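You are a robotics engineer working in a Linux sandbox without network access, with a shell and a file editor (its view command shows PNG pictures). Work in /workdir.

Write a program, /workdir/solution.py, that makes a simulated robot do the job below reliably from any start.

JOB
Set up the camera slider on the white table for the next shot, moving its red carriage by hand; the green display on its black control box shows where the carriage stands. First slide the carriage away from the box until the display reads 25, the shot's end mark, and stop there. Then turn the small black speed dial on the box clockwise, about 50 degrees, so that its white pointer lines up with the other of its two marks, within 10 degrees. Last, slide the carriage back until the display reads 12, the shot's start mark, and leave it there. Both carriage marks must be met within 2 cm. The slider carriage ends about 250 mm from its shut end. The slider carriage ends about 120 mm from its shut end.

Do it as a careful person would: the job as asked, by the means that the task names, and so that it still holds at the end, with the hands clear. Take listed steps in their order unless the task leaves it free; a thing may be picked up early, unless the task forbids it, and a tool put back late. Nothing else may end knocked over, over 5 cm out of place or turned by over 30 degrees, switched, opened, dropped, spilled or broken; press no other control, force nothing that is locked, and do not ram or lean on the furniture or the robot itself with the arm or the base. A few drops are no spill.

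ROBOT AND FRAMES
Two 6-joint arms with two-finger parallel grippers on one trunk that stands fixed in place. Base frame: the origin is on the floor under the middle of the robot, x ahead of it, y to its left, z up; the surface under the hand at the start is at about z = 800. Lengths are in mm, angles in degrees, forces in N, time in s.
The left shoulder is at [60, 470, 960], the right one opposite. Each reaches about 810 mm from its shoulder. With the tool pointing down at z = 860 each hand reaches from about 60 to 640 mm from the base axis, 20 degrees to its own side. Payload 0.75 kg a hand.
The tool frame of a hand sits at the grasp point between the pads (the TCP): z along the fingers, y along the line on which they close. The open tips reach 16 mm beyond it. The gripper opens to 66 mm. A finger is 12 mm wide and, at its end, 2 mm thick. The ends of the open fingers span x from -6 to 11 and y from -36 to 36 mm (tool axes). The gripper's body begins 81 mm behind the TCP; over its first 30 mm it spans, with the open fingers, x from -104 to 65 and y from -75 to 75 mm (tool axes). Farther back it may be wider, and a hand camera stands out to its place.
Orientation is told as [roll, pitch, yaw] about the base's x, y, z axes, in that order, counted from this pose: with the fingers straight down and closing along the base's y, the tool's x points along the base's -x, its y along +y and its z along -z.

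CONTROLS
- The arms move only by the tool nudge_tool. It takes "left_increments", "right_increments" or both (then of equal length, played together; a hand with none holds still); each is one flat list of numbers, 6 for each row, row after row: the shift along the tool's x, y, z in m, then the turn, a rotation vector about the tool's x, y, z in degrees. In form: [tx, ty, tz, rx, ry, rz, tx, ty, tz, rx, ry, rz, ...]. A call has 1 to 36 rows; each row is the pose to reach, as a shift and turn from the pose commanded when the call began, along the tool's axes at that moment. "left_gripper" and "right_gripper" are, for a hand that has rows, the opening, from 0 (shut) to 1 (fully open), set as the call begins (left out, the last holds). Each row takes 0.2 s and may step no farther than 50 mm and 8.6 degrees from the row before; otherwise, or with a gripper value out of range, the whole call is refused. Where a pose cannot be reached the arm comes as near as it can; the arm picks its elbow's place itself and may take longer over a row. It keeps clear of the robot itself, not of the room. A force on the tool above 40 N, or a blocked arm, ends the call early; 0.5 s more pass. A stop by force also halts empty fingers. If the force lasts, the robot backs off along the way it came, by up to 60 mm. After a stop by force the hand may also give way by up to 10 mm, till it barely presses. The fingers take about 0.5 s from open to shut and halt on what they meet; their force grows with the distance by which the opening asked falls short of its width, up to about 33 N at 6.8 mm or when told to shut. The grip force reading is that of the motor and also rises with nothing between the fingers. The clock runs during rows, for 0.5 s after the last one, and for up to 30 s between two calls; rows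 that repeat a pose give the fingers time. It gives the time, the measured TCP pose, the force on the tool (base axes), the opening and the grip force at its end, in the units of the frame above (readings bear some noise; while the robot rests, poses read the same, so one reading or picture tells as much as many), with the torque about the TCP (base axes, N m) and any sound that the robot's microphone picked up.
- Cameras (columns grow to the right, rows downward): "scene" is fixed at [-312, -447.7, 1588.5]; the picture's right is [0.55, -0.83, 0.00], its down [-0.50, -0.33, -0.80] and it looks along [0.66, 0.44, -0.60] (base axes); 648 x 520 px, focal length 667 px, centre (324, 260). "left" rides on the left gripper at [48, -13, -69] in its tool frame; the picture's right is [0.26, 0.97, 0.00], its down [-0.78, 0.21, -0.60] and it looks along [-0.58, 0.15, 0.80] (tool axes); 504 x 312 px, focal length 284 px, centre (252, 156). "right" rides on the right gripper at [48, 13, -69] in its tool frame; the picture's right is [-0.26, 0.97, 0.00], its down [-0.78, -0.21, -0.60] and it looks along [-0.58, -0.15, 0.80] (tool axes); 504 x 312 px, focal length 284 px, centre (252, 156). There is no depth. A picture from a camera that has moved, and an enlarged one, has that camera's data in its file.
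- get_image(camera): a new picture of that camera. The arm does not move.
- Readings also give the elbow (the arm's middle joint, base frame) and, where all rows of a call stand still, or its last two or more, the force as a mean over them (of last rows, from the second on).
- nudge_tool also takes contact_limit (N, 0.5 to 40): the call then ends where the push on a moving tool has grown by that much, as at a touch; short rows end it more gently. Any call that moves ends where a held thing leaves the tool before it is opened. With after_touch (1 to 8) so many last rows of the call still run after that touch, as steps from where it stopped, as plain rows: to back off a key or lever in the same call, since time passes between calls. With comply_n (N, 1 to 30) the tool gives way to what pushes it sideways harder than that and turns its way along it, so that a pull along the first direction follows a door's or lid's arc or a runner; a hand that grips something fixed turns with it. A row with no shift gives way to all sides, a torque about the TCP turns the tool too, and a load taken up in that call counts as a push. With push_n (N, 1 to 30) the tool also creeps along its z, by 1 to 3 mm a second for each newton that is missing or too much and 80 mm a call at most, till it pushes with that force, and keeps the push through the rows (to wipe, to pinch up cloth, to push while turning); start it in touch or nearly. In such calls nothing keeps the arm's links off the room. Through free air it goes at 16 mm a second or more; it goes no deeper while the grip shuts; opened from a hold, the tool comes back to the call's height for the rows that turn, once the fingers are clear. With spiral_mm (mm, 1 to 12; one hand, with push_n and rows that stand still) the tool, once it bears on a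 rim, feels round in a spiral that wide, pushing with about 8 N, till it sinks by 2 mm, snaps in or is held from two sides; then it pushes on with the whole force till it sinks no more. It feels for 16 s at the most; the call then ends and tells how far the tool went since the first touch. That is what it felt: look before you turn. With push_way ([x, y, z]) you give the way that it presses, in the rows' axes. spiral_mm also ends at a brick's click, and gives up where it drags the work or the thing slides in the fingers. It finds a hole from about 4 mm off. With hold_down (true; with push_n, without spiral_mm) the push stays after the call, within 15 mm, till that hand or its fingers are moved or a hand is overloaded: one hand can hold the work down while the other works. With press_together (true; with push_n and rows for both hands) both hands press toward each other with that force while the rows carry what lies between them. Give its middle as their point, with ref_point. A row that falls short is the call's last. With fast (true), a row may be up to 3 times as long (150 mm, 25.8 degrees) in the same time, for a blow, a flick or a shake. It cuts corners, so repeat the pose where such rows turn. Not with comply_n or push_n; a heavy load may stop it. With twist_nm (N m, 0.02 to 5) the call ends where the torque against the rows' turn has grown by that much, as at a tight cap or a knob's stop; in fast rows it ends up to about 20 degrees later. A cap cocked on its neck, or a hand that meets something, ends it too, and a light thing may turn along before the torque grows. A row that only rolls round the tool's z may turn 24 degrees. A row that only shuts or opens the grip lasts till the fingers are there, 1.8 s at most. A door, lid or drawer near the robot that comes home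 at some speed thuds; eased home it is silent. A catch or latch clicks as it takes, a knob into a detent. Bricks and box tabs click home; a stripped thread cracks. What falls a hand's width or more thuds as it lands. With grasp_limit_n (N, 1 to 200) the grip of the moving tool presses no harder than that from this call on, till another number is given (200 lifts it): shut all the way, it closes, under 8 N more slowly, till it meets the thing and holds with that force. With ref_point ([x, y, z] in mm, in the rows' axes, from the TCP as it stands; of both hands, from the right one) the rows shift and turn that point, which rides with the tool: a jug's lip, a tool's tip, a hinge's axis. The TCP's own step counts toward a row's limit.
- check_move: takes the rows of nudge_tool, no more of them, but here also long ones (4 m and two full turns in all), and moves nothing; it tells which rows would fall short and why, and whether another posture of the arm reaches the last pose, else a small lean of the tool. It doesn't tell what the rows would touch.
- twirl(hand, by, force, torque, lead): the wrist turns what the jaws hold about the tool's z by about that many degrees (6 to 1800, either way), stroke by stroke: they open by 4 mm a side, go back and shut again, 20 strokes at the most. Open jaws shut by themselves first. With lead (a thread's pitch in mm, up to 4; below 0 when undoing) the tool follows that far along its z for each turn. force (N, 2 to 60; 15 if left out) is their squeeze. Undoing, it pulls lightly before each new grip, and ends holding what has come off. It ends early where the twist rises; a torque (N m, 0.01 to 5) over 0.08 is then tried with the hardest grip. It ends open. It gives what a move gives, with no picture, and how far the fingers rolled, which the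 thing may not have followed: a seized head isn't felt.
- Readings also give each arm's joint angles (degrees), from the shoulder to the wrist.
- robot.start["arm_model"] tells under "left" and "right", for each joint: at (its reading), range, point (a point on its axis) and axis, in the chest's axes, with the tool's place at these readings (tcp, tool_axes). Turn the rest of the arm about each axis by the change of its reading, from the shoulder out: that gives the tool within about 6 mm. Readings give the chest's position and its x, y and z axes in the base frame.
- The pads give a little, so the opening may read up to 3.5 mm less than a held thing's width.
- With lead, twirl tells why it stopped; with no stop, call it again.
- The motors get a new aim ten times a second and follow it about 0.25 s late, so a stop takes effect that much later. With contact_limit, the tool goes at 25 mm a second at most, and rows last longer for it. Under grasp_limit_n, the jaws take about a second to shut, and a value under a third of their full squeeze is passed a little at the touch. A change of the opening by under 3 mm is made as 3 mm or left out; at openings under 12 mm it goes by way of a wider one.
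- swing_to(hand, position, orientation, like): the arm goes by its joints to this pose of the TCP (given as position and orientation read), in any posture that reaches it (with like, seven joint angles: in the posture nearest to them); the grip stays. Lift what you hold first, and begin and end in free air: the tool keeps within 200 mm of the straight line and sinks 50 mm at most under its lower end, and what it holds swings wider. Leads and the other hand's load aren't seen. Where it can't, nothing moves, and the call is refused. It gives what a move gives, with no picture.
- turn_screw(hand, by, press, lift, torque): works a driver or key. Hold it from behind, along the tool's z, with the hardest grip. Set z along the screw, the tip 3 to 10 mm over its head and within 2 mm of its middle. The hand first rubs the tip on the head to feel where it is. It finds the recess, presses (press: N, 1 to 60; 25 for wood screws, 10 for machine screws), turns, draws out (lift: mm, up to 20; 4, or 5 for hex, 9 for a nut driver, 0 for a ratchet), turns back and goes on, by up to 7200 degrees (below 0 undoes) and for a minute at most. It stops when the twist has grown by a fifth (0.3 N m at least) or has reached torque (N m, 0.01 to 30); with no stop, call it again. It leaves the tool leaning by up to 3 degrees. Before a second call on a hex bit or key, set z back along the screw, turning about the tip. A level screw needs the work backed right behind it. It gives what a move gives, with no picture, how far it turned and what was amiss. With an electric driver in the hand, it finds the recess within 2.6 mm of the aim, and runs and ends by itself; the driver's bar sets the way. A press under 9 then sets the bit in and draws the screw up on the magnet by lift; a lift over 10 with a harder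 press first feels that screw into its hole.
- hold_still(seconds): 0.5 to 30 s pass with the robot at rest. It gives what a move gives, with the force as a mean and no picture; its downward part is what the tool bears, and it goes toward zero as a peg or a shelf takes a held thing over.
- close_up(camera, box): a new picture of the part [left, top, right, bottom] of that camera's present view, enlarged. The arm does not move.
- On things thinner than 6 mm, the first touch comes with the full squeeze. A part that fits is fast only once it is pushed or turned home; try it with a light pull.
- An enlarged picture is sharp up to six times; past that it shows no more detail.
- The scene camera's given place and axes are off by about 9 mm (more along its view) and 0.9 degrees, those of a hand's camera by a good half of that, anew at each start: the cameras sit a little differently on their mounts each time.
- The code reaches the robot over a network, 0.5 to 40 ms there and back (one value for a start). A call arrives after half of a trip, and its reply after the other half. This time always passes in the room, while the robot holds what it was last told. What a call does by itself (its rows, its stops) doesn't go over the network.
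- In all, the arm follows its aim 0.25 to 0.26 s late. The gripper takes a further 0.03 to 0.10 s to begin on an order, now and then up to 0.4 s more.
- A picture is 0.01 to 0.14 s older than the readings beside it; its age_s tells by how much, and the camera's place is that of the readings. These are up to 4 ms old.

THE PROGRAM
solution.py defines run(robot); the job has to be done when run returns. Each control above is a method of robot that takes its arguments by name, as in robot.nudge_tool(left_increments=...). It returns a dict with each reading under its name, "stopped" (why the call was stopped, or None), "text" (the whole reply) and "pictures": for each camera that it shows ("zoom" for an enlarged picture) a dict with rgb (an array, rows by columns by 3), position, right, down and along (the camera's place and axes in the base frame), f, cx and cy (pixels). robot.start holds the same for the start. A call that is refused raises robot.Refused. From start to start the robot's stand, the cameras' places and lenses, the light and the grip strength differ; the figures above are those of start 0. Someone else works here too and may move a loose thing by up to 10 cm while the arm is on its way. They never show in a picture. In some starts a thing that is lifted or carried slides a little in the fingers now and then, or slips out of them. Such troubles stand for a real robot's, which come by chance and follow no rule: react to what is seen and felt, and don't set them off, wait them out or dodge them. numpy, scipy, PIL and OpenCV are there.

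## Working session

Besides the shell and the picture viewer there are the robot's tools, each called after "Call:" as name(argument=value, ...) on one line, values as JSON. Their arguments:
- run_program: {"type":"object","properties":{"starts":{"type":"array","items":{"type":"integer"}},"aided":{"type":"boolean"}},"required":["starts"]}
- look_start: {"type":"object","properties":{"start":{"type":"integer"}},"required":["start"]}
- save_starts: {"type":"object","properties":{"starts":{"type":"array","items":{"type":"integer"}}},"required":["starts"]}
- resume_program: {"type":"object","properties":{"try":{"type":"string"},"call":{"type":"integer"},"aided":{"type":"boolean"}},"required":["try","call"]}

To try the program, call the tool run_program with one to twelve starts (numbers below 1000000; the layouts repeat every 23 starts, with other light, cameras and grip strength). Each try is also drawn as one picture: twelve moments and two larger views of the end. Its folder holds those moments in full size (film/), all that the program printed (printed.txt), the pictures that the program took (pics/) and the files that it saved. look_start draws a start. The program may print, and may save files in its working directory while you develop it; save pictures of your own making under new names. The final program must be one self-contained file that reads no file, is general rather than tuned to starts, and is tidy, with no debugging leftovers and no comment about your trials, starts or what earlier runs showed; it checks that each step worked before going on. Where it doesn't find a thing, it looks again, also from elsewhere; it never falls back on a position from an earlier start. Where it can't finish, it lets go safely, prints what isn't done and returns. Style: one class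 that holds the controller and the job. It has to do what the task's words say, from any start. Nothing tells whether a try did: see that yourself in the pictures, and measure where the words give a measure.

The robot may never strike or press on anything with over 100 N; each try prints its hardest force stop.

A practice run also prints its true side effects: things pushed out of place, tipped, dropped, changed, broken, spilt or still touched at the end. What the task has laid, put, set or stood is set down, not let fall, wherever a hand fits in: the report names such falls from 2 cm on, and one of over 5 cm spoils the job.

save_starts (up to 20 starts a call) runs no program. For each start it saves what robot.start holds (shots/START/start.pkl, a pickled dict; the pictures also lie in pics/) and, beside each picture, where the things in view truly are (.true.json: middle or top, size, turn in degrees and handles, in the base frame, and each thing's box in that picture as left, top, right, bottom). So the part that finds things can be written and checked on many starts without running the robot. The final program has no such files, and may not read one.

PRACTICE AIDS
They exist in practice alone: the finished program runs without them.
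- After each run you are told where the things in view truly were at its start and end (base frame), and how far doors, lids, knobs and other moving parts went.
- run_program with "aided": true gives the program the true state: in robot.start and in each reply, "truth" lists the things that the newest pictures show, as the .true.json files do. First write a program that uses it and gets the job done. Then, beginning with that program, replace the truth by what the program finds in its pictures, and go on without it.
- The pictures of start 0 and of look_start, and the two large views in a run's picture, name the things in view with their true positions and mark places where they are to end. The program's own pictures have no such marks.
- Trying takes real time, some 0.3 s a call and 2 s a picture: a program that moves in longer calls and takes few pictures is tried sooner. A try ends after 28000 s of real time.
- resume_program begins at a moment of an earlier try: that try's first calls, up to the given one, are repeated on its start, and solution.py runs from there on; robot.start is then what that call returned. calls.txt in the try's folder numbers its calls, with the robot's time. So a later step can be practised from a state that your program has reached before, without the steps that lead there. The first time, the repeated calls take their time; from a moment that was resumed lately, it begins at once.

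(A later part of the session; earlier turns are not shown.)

```bash
cd /workdir; wc -l dev/job.py dev/dbg.py; cat dev/job.py
```

```text
  567 dev/job.py
   44 dev/dbg.py
  611 total
"""Set up the camera slider: carriage to the end mark, speed dial to its other mark, carriage to the start mark.

Lengths are in mm and angles in degrees. Places are given in the slider's frame: its origin is where the
dial's axis meets the top of the control box, z is up, and the rails leave the box along -y. A hand's place
is the middle between its fingertips. The arms' readings are only roughly true, so each hand measures its own
pose against the keys and screws of the box before it touches anything.
"""
import cv2
import numpy as np
from scipy.optimize import least_squares
from scipy.spatial.transform import Rotation

END_MARK, START_MARK = 25, 12

# The slider.
KEYS = {"STOP": (-74.5, 0.1, 10), "B": (-74.7, 60.3, 10), "A": (-75.2, 115, 10)}
SCREWS = [(x, y, 1.5) for x in (-103, 33) for y in (-33, 143)]
DISPLAY = np.array([10.2, 94.8, 1])
DIAL_TOP, DIAL_WIDTH = 24, 22
DIAL_MARK = -25
CARRIAGE_HOME = -115
KEY_HEIGHT = 870
DIGITS = """
|  .++.     ...      .++.     .++.       .+.   ......    .+++   ..++++.    .++.    .+++.  |
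| +####+   +###.   .#####+  .#####+     +##+  +######.  +#####. #######+ .######. .#####+ |
|+##++##. +####.   +##++##. +##.+##.   .###+  +##.     .##+.#+.  ...+##. +##++##+ ###.+##.|
|###..##+  .+##.    .  .##.     .##.   ##+#+  ###.     +##+         ##+  +##..##+ ##+ .##+|
|##+ .##+   .##.      .+##.   .+##+   +#++#+  +#####+  +#####+     +##   .+####+. ###.+##+|
|##+ .##+   .##.      +##.    +###.  .##.+#+  +##+###+ +######+   .##+    +####+  +######+|
|##+ .##+   .##.    .###.      .+##. +#+.+#+.     .##+ +##..###   +##    +##..##+  +#####+|
|+##..##+   .##.   .###.    .+. .##+ ########  .  .##+ +##..###  .##+    ###..###     +##.|
|+##++##.  .+##+.. +##++... ###++##+ ....+#+. ###.+##+ .##++##+  +##+    +##++##+ ###+##+ |
|.+####.  +######+ #######+ +#####+      +#+  +#####+   .####+.  +##.    +#####+. +#####. |
|  ...     ......  .......    ...         .     ....      ...     ..       ....     ...   |
"""

# The hands.
HANDS = ("left", "right")
TIP = np.array([4.0, 0.0, 16.0])
TIP_TO_WRIST = 216
FINGER_OUTLINE = np.array([(12.9, 45, -25), (7.9, 34.5, 0), (7.9, 33, 0), (-2.1, 33, 0), (-10.3, 35, -25),
                           (-10.3, 83, -25)])

# Pushing: the line that the shut fingertips follow, their lean, and their distance from the carriage's middle.
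PUSH_X, PUSH_Z = -46, -12
PUSH_LEAN = 15
PUSH_REACH = 53.5

# Places to look from, with second choices: x, y, z, the hand's tilt about x and y, and its yaw.
OVER_TABLE = {"left": [(-30, 60, 190, 0, -15, -25), (-30, 20, 190, 0, -25, -25), (-30, 120, 190, 0, -20, -45)],
              "right": [(30, -300, 190, 0, -10, 0), (0, -280, 190, 0, -15, 20), (60, -330, 190, 0, 0, -15)]}
BEHIND_BOX = [(-35, 230, 170, 0, 0, -100), (-65, 240, 210, 0, 0, -95), (-5, 240, 210, 0, 0, -105)]
OVER_BOX = [(-50, 0, 120, -15, 0, 88), (-70, 0, 170, -20, 0, 80), (-30, 0, 170, -20, 0, 85)]
OVER_RAILS = [(-65, -170, 160, 0, 0, 90), (-95, -200, 200, 5, 0, 85), (-35, -200, 200, 5, 0, 90)]
DOWN_RAILS = [(-65, -420, 200, 10, 0, 90), (-65, -320, 200, 10, 0, 90)] + OVER_RAILS


class SliderJob:
    """The arms' controller, the camera measurements and the job."""

    def __init__(self, robot):
        self.robot = robot
        self.reading = robot.start
        self.aim = {hand: self.read_pose(hand) for hand in HANDS}
        self.mount = {}
        for hand in HANDS:
            place, axes = self.read_pose(hand)
            self.mount[hand] = self.moved(self.view_of(robot.start["pictures"][hand]), axes.T, -axes.T @ place)
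        self.lens = {hand: self.mount[hand]["p"] for hand in HANDS}
        self.heading = np.eye(3)
        self.fix = {hand: (np.eye(3), np.zeros(3)) for hand in HANDS}
        self.watching = False
        self.lowered = None

    # ---- The job

    def run(self):
        steps = [(f"sliding the carriage to {END_MARK}", lambda: self.slide_to(END_MARK)),
                 ("turning the speed dial to its other mark", self.set_dial),
                 (f"sliding the carriage back to {START_MARK}", lambda: self.slide_to(START_MARK))]
        try:
            self.find_slider()
            for hand in reversed(HANDS):
                self.calibrate(hand)
            while steps:
                steps[0][1]()
                steps.pop(0)
            print(f"Done: the dial is at its other mark and the display reads {START_MARK}.")
        except (RuntimeError, self.robot.Refused) as trouble:
            self.let_go()
            print(f"Stopped because {trouble}. Not done: {'; '.join(name for name, _ in steps)}.")

    def slide_to(self, mark):
        """Push the carriage until the display, read with the hands clear of it, shows the mark."""
        for _ in range(5):
            shown = self.read_display()
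            if shown == mark:
                return
            way = 1 if shown > mark else -1
            share = self.left_share(shown) if way < 0 else 0
            if share > 20:
                self.push_with_left(shown, min(share, 10 * (mark - shown) - 10))
            else:
                self.push_with_right(shown, mark, way)
        if self.read_display() != mark:
            raise RuntimeError(f"the carriage did not come to {mark}")

    def left_share(self, shown):
        """How far the carriage has to go before the pushing wrist is nearer to the right shoulder."""
        wrist = self.contact(shown, -1) - TIP_TO_WRIST * self.push_axes(-1)[:, 2]
        return (self.heading.T @ (wrist - self.fix["left"][1]))[1] - 5

    def push_with_left(self, shown, distance):
        self.look("left", OVER_BOX)
        if self.lower_beside("left", shown, -1):
            self.advance("left", -1, distance)
        self.lift_from_carriage("left", -1)

    def push_with_right(self, shown, mark, way):
        """Push while the left camera watches the display; leave off if the carriage does not keep pace."""
        self.look("right", OVER_RAILS if way < 0 else DOWN_RAILS)
        if self.read_display() != shown:
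            return
        pushing = self.lower_beside("right", shown, way)
        for _ in range(25):
            shown = self.read_display()
            to_go = way * (shown - mark)
            if not pushing or to_go < 0 or abs(self.pose("right")[0][1] - self.contact(shown, way)[1]) > 18:
                break
            if to_go == 0:
                self.advance("right", way, 2.5)
                break
            pushing = self.advance("right", way, np.clip(10 * to_go - 12, 4, 75))
        self.lift_from_carriage("right", way)

    @staticmethod
    def contact(shown, way):
        """Where the fingertips meet the red plate's side, to push it along y in the given way."""
        return np.array([PUSH_X, CARRIAGE_HOME - 10 * shown - way * PUSH_REACH, PUSH_Z])

    def push_axes(self, way):
        """The hand leans away from the camera on the carriage, and back to spare the arm's reach."""
        return self.attitude(way * PUSH_LEAN, -22 if way < 0 else -8)

    def lower_beside(self, hand, shown, way):
        """Bring the shut fingers down next to the red plate and up to it; False if they did not get there."""
        axes = self.push_axes(way)
        place = self.contact(shown, way) - (0, way * 17, 0)
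        self.go(hand, place + (0, -way * 5, 115), self.turn([-way * 10, 0, 0]) @ axes, grip=0)
        self.lowered = hand
        return (self.descend(hand, place, axes, (50, 20, 0)) and self.settle(hand, place, axes, (4, 4, 3))
                and self.advance(hand, way, 17, stride=3.5))

    def advance(self, hand, way, distance, stride=25):
        """Move along the rails; where the joints' friction takes the fingers off their line, mend that first."""
        axes = self.push_axes(way)
        start = self.pose(hand)[0][1]
        for y in np.linspace(start, start + way * distance, int(np.ceil(distance / stride)) + 1)[1:]:
            place = np.array([PUSH_X, y, PUSH_Z])
            if not (self.step(hand, place, axes) and self.settle(hand, place, axes, (4, 12, 3.5))):
                return False
        return True

    def lift_from_carriage(self, hand, way):
        place, axes = self.pose(hand)
        self.step(hand, place + (0, -way * 18, 40), axes, speed=60)
        self.go(hand, place + (0, -way * 20, 150), self.turn([-way * 10, 0, 0]) @ axes)
        self.lowered = None

    def set_dial(self):
        """Turn the dial until its pointer, seen with the fingers off it, is at the other mark."""
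        for _ in range(4):
            error = DIAL_MARK - self.read_pointer()
            if abs(error) < 5:
                return
            self.turn_dial(error)
        if abs(DIAL_MARK - self.read_pointer()) > 8:
            raise RuntimeError("the dial's pointer did not come to its mark")

    def turn_dial(self, angle):
        """Take the dial from above and turn it; a degree more seats it in its detent."""
        axes = self.attitude(yaw=88)
        grasp = np.array([0, 0, 10.0])
        self.go("left", grasp + (0, 0, 45), axes, speed=80)
        self.sight("left")
        self.lowered = "left"
        if self.descend("left", grasp, axes, (30, 15, 6, 0)) and self.settle("left", grasp, axes, (2.5, 2, 4)):
            self.set_grip("left", 0, grasp_limit_n=18)
            if abs(self.reading["left_grip_width"] - DIAL_WIDTH) < 6:
                place, frame = self.aim["left"]
                self.command("left", place, frame @ self.turn([0, 0, -angle - np.sign(angle)]), spin=25)
            self.set_grip("left", 1)
        self.step("left", grasp + (0, 0, 50), self.pose("left")[1], speed=60)
        self.lowered = None

    def let_go(self):
        """Open the fingers and lift the hand that is down at the slider."""
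        hand = self.lowered
        if hand is None:
            return
        try:
            if self.reading[hand + "_grip_width"] > 5:
                self.set_grip(hand, 1)
            place, axes = self.pose(hand)
            self.step(hand, place - 120 * axes[:, 2], axes, speed=60)
        except self.robot.Refused as refusal:
            print(f"The {hand} hand could not be lifted: {refusal}")

    # ---- Looking

    def find_slider(self):
        """Set the slider's frame roughly, from the fixed camera or else from the hands' cameras."""
        for spread in (None, 420, 300, 180):
            for hand, side in zip(HANDS, (1, -1)) if spread else ():
                self.go(hand, (300, side * spread, KEY_HEIGHT + 230), self.attitude(yaw=-side * 85), grip=1)
            for camera in ("scene",) + HANDS:
                keys = self.find_keys(self.picture(camera), KEY_HEIGHT)
                if keys is not None and np.linalg.norm(keys[0, :2]) < 600:
                    self.heading, offset = self.frame_of(keys)
                    self.fix = {hand: (self.heading, offset) for hand in HANDS}
                    return
        raise RuntimeError("the control box was not found")

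    def calibrate(self, hand):
        """Find where the hand's camera sits on the gripper, from the open fingertips against the table."""
        brightest = 0
        for pose in OVER_TABLE[hand]:
            self.visit(hand, pose)
            brightest = np.maximum(brightest, self.picture(hand)["rgb"].mean(2)).astype(np.float32)
            view = self.mount[hand]
            for reach in (50, 5, 3):
                ends, pixels, scores = zip(*(self.find_finger(view, brightest, side, reach) for side in (-1, 1)))
                best = least_squares(lambda p: (self.project(dict(view, p=p), ends) - pixels).ravel(), view["p"])
                view = dict(view, p=best.x)
            if min(scores) > .93 and np.abs(best.fun).max() < 4:
                self.lens[hand] = best.x
                return
        raise RuntimeError(f"the {hand} camera did not see its fingertips")

    def look(self, hand, poses, measure=lambda view: view):
        """Go from pose to pose until the hand's camera makes out the box and the measurement on it."""
        for pose in poses:
            self.visit(hand, pose)
            view = self.sight(hand)
            result = None if view is None else measure(view)
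            if result is not None:
                return result
        raise RuntimeError(f"the {hand} camera could not make out the control box")

    def sight(self, hand):
        """Correct the hand's pose from the box's landmarks; give the sharpest view that showed them."""
        view = None
        for around in (None, SCREWS):
            read = self.picture(hand, around)
            guess = self.placed(hand, read)
            found = self.fit_box(guess, guess) or self.search_box(guess)
            if found:
                view = found
                twist = view["R"] @ read["R"].T
                self.fix[hand] = twist, np.zeros(3)
                self.fix[hand] = twist, view["p"] - self.placed(hand, read)["p"]
                if np.linalg.norm(view["p"]) < 230:
                    break
        return view

    def read_display(self):
        """The number on the display, seen by the left hand from behind the box."""
        corners = DISPLAY + [(x, y, 0) for x in (-20, 20) for y in (-45, 45)]

        def read(_=None):
            return self.number_in(self.placed("left", self.picture("left", corners)))

        shown = read() if self.watching else None
        if shown is None:
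            shown = self.look("left", BEHIND_BOX, read)
            self.watching = True
        return shown

    def read_pointer(self):
        corners = [(x, y, DIAL_TOP) for x in (-30, 30) for y in (-30, 30)]
        return self.look("left", OVER_BOX, lambda _: self.pointer_in(self.placed("left", self.picture("left", corners))))

    def picture(self, camera, around=None):
        """A new view in the base frame; for a hand's camera, enlarged around points of the slider if given."""
        if around is None:
            reply = self.robot.get_image(camera=camera)
        else:
            place, axes = self.pose(camera)
            mount = self.mount[camera]
            pixels = self.project(self.moved(dict(mount, p=self.lens[camera]), axes, place), around)
            size = np.array(mount["rgb"].shape[1::-1])
            span = size * np.clip(((np.ptp(pixels, axis=0) + 30) / size).max(), 1 / 6, 1)
            corner = np.clip((pixels.min(0) + pixels.max(0) - span) / 2, 0, size - span)
            reply = self.robot.close_up(camera=camera, box=[int(edge) for edge in (*corner, *corner + span)])
        return self.view_of(next(iter(reply["pictures"].values())))

    def placed(self, hand, view):
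        """A hand camera's view, taken from the base frame into the slider's frame."""
        axes = view["R"] @ self.mount[hand]["R"].T
        place = view["p"] - axes @ self.mount[hand]["p"]
        twist, offset = self.fix[hand]
        return dict(view, R=twist @ view["R"], p=self.heading @ place + offset + twist @ axes @ self.lens[hand])

    # ---- Finding things in pictures

    def find_keys(self, view, height):
        """The middles of the red key and the two white keys in line with it, on the plane at this height."""
        red, green, blue = np.moveaxis(view["rgb"].astype(np.float32), -1, 0)
        mask = ((red > 1.7 * np.maximum(green, blue)) & (red > 45)).astype(np.uint8)
        outlines, _ = cv2.findContours(cv2.morphologyEx(mask, cv2.MORPH_CLOSE, np.ones((3, 3))),
                                       cv2.RETR_EXTERNAL, cv2.CHAIN_APPROX_SIMPLE)
        probes = np.array([(0, 60), (0, 115), (0, 30), (0, 87.5), (30, 60), (30, 115), (30, 0)])
        layouts = np.array([scale * probes @ self.turn([0, 0, angle])[:2, :2]
                            for angle in range(0, 360, 2) for scale in (.86, .93, 1, 1.07, 1.14)])
        cells = np.rint(170 - layouts).astype(int)
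        best, keys = 1.3, None
        for outline in outlines:
            if cv2.contourArea(outline) < 16:
                continue
            middle, size, _ = cv2.minAreaRect(self.on_plane(view, outline[:, 0] + .5, height)[:, :2].astype(np.float32))
            if min(size) < 15 or max(size) > 55:
                continue
            image, points = self.top_view(view, (*middle, height), 170, 170, 1)
            white = cv2.blur(image.min(-1), (9, 9))[cells[..., 0], cells[..., 1]]
            light, dark = white[:, :2].min(1), white[:, 2:].max(1)
            k = np.argmax(light / (dark + 10))
            blobs = [points[blob].mean(0) for blob in self.islands(image.min(-1) > (light[k] + dark[k]) / 2)
                     if 350 < blob.sum() < 1600]
            pair = [blob for i, j in cells[k, :2] for blob in blobs if np.linalg.norm(blob - points[i, j]) < 14]
            if len(pair) == 2 and light[k] / (dark[k] + 10) > best:
                best, keys = light[k] / (dark[k] + 10), np.array([(*middle, height), *pair])
        return keys

    def frame_of(self, keys):
        """The turn and shift that take the found keys to their places in the slider's frame."""
        line = keys[2] - keys[0]
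        rotation = self.turn([0, 0, np.degrees(np.arctan2(line[0], line[1]))])
        return rotation, KEYS["STOP"] - rotation @ keys[0]

    def search_box(self, guess):
        """Like fit_box, where the view's pose is too uncertain to look up the landmarks directly."""
        keys = self.find_keys(guess, KEYS["STOP"][2])
        if keys is None:
            return None
        start = self.moved(guess, *self.frame_of(keys))
        view = self.fit_view(start, list(KEYS.values()), self.project(guess, keys), [1.5] * 3)
        return self.fit_box(view, start)

    def fit_box(self, view, prior):
        """The view with its pose fitted to the keys' legends and the screws, or None if too few agree."""
        for reach in (9, 5, 3):
            marks = [(KEYS[name], self.find_legend(view, name), .7) for name in KEYS]
            marks += [(screw, self.find_screw(view, screw, reach), .3) for screw in SCREWS]
            marks = [(place, self.project(view, seen), spread) for place, seen, spread in marks if seen is not None]
            if len(marks) < 3:
                return None
            places, pixels, spreads = map(np.array, zip(*marks))
            view = self.fit_view(prior, places, pixels, spreads)
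        misses = np.linalg.norm(self.project(view, places) - pixels, axis=1)
        agreed = places[misses / view["f"] * np.linalg.norm(places - view["p"], axis=1) < 1]
        return view if len(agreed) >= 4 and np.ptp(agreed[:, :2], axis=0).min() > 100 else None

    def fit_view(self, prior, places, pixels, spreads):
        def view(change):
            return dict(prior, p=prior["p"] + change[:3], R=self.turn(change[3:]) @ prior["R"])

        def misses(change):
            seen = (self.project(view(change), places) - pixels) / np.reshape(spreads, (-1, 1))
            return np.r_[seen.ravel(), change[:3] / 20, change[3:] / 3]

        change = np.zeros(6)
        for _ in range(12):
            miss = misses(change)
            slopes = np.array([(misses(change + nudge) - miss) / .01 for nudge in .01 * np.eye(6)]).T
            weight = (1 + (miss / 2) ** 2) ** -.25
            change -= np.linalg.lstsq(slopes * weight[:, None], miss * weight, rcond=None)[0]
        return view(change)

    def find_screw(self, view, near, reach):
        """The middle of a small bright head on the dark box."""
        image, points = self.top_view(view, near, reach + 6, reach + 6, .4)
        grey = image.mean(-1)
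        radius = np.hypot(*np.mgrid[-13:14, -13:14] * .4)
        core = cv2.filter2D(grey, -1, (radius < 1.6) / (radius < 1.6).sum())
        ring = ((radius > 4.2) & (radius < 5.2)).astype(np.uint8)
        smooth = cv2.GaussianBlur(grey, (0, 0), 1.5)
        high, low = cv2.dilate(smooth, ring), cv2.erode(smooth, ring)
        contrast = ((core - high) / (high + 10) * (low > 3))[15:-15, 15:-15]
        if contrast.max() < .18:
            return None
        i, j = np.add(np.unravel_index(contrast.argmax(), contrast.shape), 15)
        window = np.s_[i - 13:i + 14, j - 13:j + 14]
        ground = np.median(grey[window][ring > 0])
        head = (grey[window] > ground + .4 * (core[i, j] - ground)) & (radius < 4.2)
        return points[window][head].mean(0) if 50 < head.sum() < 260 else None

    def find_legend(self, view, name):
        """The middle of the lettering on a key."""
        middle = KEYS[name]
        for _ in range(2):
            image, points = self.top_view(view, middle, *((6.5, 14) if name == "STOP" else (9, 11)), .25)
            ink = image[..., 1] if name == "STOP" else -image[..., 1]
            low, high = np.percentile(ink, (30, 97))
            if high - low < 25 or (image[..., 0] < 40).mean() > .3:
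                return None
            weight = np.clip((ink - low) / (high - low) * 2 - .5, 0, 1)
            middle = (points * weight[..., None]).sum((0, 1)) / weight.sum()
        return middle if np.r_[weight[0], weight[-1], weight[:, 0], weight[:, -1]].mean() < .1 else None

    def find_finger(self, view, image, side, reach):
        """A fingertip's place on the hand, its place in the picture, and how well its outline matches."""
        outline = FINGER_OUTLINE * (1, side, 1)
        end = outline[2:4].mean(0)
        middle = self.project(view, end)
        shape = np.full((176, 176), 255, np.uint8)
        cv2.fillPoly(shape, [np.rint((self.project(view, outline) - middle + 22) * 4 - .5).astype(np.int32)], 0)
        shape = cv2.resize(shape, (44, 44), interpolation=cv2.INTER_AREA).astype(np.float32)
        patch = cv2.getRectSubPix(image, (44 + 2 * reach,) * 2, tuple(middle - .5))
        _, score, _, at = cv2.minMaxLoc(cv2.matchTemplate(patch, shape, cv2.TM_CCOEFF_NORMED))
        return end, middle + at - reach, score

    def pointer_in(self, view):
        """The direction of the white stripe on the dial."""
        image, points = self.top_view(view, (0, 0, DIAL_TOP), 14, 14, .2)
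        grey = cv2.morphologyEx(image.mean(-1), cv2.MORPH_OPEN, cv2.getStructuringElement(cv2.MORPH_ELLIPSE, (5, 5)))
        for blob in self.islands(grey > (np.median(grey) + grey.max()) / 2):
            stripe = points[blob][:, :2]
            middle = stripe.mean(0)
            if 175 < len(stripe) < 750 and 4 < np.linalg.norm(middle) < 8.5:
                along = np.linalg.svd(stripe - middle, full_matrices=False)[2][0]
                if abs(along @ middle) > .9 * np.linalg.norm(middle):
                    return np.degrees(np.arctan2(*(along * np.sign(along @ middle))[::-1]))
        return None

    def number_in(self, view):
        """The one or two digits ahead of the display's "cm", or None if they are not clear."""
        font = np.array([[" .+#".index(mark) for mark in row.strip("|")] for row in DIGITS.strip().splitlines()])
        glyphs = [cv2.resize(font[:, 9 * k:9 * k + 8].astype(np.float32), None, fx=3, fy=3) for k in range(10)]

        def digit(y):
            cell = self.top_view(view, DISPLAY + (0, y, 0), 10.5, 8.25, .5)[0][..., 1]
            cell = cv2.GaussianBlur(cell, (0, 0), 1.2)
            scores = [cv2.matchTemplate(cell, glyph, cv2.TM_CCOEFF_NORMED).max() for glyph in glyphs]
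            return int(np.argmax(scores)), max(scores)

        (single, alone), (tens, first), (units, second) = digit(17.5), digit(23.3), digit(11.7)
        number, score = (single, alone) if alone > min(first, second) else (10 * tens + units, min(first, second))
        return number if score > .8 else None

    def top_view(self, view, middle, half_x, half_y, step):
        """A level patch as if seen from straight above, +x up and +y left, and the place of each pixel."""
        x, y = np.meshgrid(np.arange(half_x, -half_x - 1e-6, -step), np.arange(half_y, -half_y - 1e-6, -step),
                           indexing="ij")
        points = np.stack([x, y, np.zeros_like(x)], -1) + middle
        pixels = (self.project(view, points) - .5).astype(np.float32)
        return cv2.remap(view["rgb"], pixels[..., 0], pixels[..., 1], cv2.INTER_LINEAR).astype(np.float32), points

    @staticmethod
    def islands(mask):
        count, labels = cv2.connectedComponents(mask.astype(np.uint8))
        rim = set(np.r_[labels[0], labels[-1], labels[:, 0], labels[:, -1]])
        return (labels == label for label in range(1, count) if label not in rim)

    # ---- Moving the arms

    def read_pose(self, hand):
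        axes = self.attitude(*self.reading[hand + "_orientation"])
        return np.array(self.reading[hand + "_position"], float) + axes @ TIP, axes

    def pose(self, hand):
        """The hand's corrected place and axes in the slider's frame."""
        place, axes = self.read_pose(hand)
        twist, offset = self.fix[hand]
        return self.heading @ place + offset, twist @ axes

    def go(self, hand, place, axes, **options):
        """Travel through free air; wide turns are made in two halves, by way of the wrist's middle."""
        twist, offset = self.fix[hand]
        place, axes = self.heading.T @ (np.asarray(place, float) - offset), twist.T @ axes
        start, frame = self.aim[hand]
        yaws = [np.degrees(np.arctan2(-each[0, 1], each[1, 1])) for each in (frame, axes)]
        if abs(yaws[1] - yaws[0]) > 140:
            self.command(hand, (start + place) / 2, self.attitude(yaw=np.mean(yaws)), **options)
        if not (self.command(hand, place, axes, **options) or self.command(hand, place, axes, speed=50)):
            raise RuntimeError(f"the {hand} arm was held up on its way")

    def visit(self, hand, pose):
        x, y, z, roll, pitch, yaw = pose
        self.go(hand, (x, y, z), self.turn([roll, pitch, 0]) @ self.attitude(yaw=yaw), grip=1)

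    def step(self, hand, place, axes, speed=40):
        """Shift the command by what the hand is still short of the pose, which makes up for the arm's lag."""
        now, facing = self.pose(hand)
        aim, frame = self.aim[hand]
        return self.command(hand, aim + self.heading.T @ (place - now), frame @ facing.T @ axes, speed=speed)

    def descend(self, hand, place, axes, heights):
        """Come down in stages, each of which takes out the error that the last one left."""
        return all(self.step(hand, place + (0, 0, height), axes) for height in heights)

    def settle(self, hand, place, axes, tolerance):
        for _ in range(20):
            if np.all(np.abs(self.pose(hand)[0] - place) < tolerance):
                return True
            if not self.step(hand, place, axes):
                break
        return False

    def set_grip(self, hand, opening, **options):
        self.command(hand, *self.aim[hand], grip=opening, rest=7, **options)

    def command(self, hand, place, axes, speed=150, spin=38, grip=None, rest=1, **options):
        """Command a straight move in the base frame, as the arm reads it; False if it ended early."""
        start, frame = self.aim[hand]
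        shift, twist = frame.T @ (place - start), self.turn_of(frame.T @ axes)
        seconds = max(np.linalg.norm(shift) / speed, np.linalg.norm(twist) / spin)
        count = int(np.clip(np.ceil(5 * seconds), 1, 36 - rest))
        rows = [np.r_[(part * shift + TIP - self.turn(part * twist) @ TIP) / 1000, part * twist]
                for part in np.minimum(np.arange(1, count + rest + 1) / count, 1)]
        options[hand + "_increments"] = np.ravel(rows).tolist()
        if grip is not None:
            options[hand + "_gripper"] = grip
        self.watching = self.watching and hand != "left"
        self.reading = self.robot.nudge_tool(**options)
        done = not self.reading["stopped"] and "out of reach" not in self.reading["text"]
        self.aim[hand] = (place, axes) if done else self.read_pose(hand)
        return done

    # ---- Geometry

    @staticmethod
    def turn(vector):
        return Rotation.from_rotvec(vector, degrees=True).as_matrix()

    @staticmethod
    def turn_of(matrix):
        return Rotation.from_matrix(matrix).as_rotvec(degrees=True)

    @staticmethod
    def attitude(roll=0, pitch=0, yaw=0):
        """The axes of a tool that points down and is then turned as the robot's readings tell it."""
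        return Rotation.from_euler("xyz", [roll, pitch, yaw], degrees=True).as_matrix() @ np.diag([-1, 1, -1])

    @staticmethod
    def view_of(picture):
        """A picture with its camera's place p, axes R, focal length f and centre c."""
        return dict(rgb=picture["rgb"], p=np.array(picture["position"], float), f=picture["f"],
                    R=np.array([picture["right"], picture["down"], picture["along"]], float).T,
                    c=np.array([picture["cx"], picture["cy"]], float))

    @staticmethod
    def moved(view, rotation, shift):
        return dict(view, R=rotation @ view["R"], p=rotation @ view["p"] + shift)

    @staticmethod
    def project(view, points):
        local = (np.asarray(points, float) - view["p"]) @ view["R"]
        return view["c"] + view["f"] * local[..., :2] / np.maximum(local[..., 2:], 1e-3)

    @staticmethod
    def on_plane(view, pixels, height):
        rays = np.c_[(pixels - view["c"]) / view["f"], np.ones(len(pixels))] @ view["R"].T
        return view["p"] + rays * (height - view["p"][2]) / np.minimum(rays[:, 2:], -1e-6)


def run(robot):
    SliderJob(robot).run()
```

```bash
cd /workdir; cat dev/dbg.py; cat dev/lm.py; ls runs | tail -20
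```

```text
import pickle
np.set_printoptions(precision=1, suppress=True, linewidth=220)
class Dbg(SliderJob):
    def __init__(s, robot):
        SliderJob.__init__(s, robot); s.log = []; s.now = {}; s.fmax = 0
    def note(s, r):
        t = r.get('truth') or []
        if isinstance(t, dict): t = t.get('things', [])
        for x in t:
            if 'now' in x and 'slider' in x['name'] and 'key' not in x['name']: s.now[x['name'][-4:]] = x['now']
    def who(s):
        import inspect
        return '<'.join(f.function for f in inspect.stack(0)[2:8] if f.function not in ('<lambda>', 'run', 'command', 'go', '<module>', '_run_code', '_run_module_code', 'run_path'))
    def command(s, hand, place, axes, **o):
        done = SliderJob.command(s, hand, place, axes, **o); r = s.reading; s.note(r)
        p, R = s.pose(hand); F = np.linalg.norm(r[hand+'_ft_force']); s.fmax = max(s.fmax, F)
        print(f"  t{r['clock']} {hand[0]} {p} {Rotation.from_matrix(R @ np.diag([-1,1,-1.])).as_euler('xyz', degrees=True)} lag{s.aim[hand][0]-s.read_pose(hand)[0]} F{F:.0f} Mz{r[hand+'_moment'][2]} el{r[hand+'_joint angles'][3]:.0f} w{r[hand+'_grip_width']} g{r[hand+'_gripper_force']} {list(s.now.values())} {s.who()[:40]}", '' if done else 'NOT DONE ' + str(r['stopped']))
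        extra = [l for l in r['text'].split('\n') if not l.startswith(('clock', 'left_', 'right_', 'chest', 'truth')) and 'joints allow' not in l]
        if extra: print('     EXTRA', extra)
        return done
    def picture(s, camera, around=None):
        v = SliderJob.picture(s, camera, around)
        s.log.append(dict(who=s.who(), cam=camera, read=v, guess=s.placed(camera, v) if camera in HANDS else v, now=dict(s.now), zoom=around is not None, lens=dict(s.lens), clock=s.reading['clock']))
        return v
    def calibrate(s, hand):
        SliderJob.calibrate(s, hand); print('CAL', hand, s.lens[hand] - s.mount[hand]['p'])
    def fit_box(s, view, prior):
        out = SliderJob.fit_box(s, view, prior)
        if out is None: print('     fit_box none', len(s.log) - 1, s.who()[:30])
        return out
    def sight(s, hand):
        d = s.pose(hand)[0]; v = SliderJob.sight(s, hand)
        print('SIGHT', hand, v is not None, 'E', s.turn_of(s.fix[hand][0]), 'd', s.fix[hand][1], 'change', s.pose(hand)[0] - d); return v
    def number_in(s, view):
        n = SliderJob.number_in(s, view); print('NUMBER', n, s.now.get('iage')); return n
    def pointer_in(s, view):
        n = SliderJob.pointer_in(s, view); print('POINTER', n, s.now.get('dial')); return n
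def run(robot):
    j = Job(robot)
    try: j.run()
    finally: pickle.dump(j.log, open('log.pkl', 'wb')); print('FMAX', round(j.fmax, 1))
Job = Dbg
import sys,pickle,numpy as np
from PIL import Image, ImageDraw
out,cols,scale,expr=sys.argv[1],int(sys.argv[2]),float(sys.argv[3]),sys.argv[4]
ims=[]
for d in sys.argv[5:]:
    for k,e in enumerate(pickle.load(open(d+'/log.pkl','rb'))):
        if eval(expr,dict(e,k=k)):
            i=Image.fromarray(e['read']['rgb']); i=i.resize((int(504*scale),int(504*scale*i.height/i.width)),Image.LANCZOS)
            ImageDraw.Draw(i).text((3,3),f"{d[-10:]} {k} {e['who'][:24]} {list(e['now'].values())}",fill=(255,255,0)); ims.append(i)
W=max(i.width for i in ims); H=max(i.height for i in ims)
m=Image.new('RGB',(W*cols,H*((len(ims)+cols-1)//cols)))
for k,i in enumerate(ims): m.paste(i,(W*(k%cols),H*(k//cols)))
m.save(out); print(len(ims),m.size)
005_start2
005_start21
005_start34
006_start0
006_start1
006_start2
007_start12
007_start3
007_start5
007_start6
007_start9
008_start1
009_start4
010_start0
011_start1
011_start15
011_start2
011_start3
011_start34
011_start4
```

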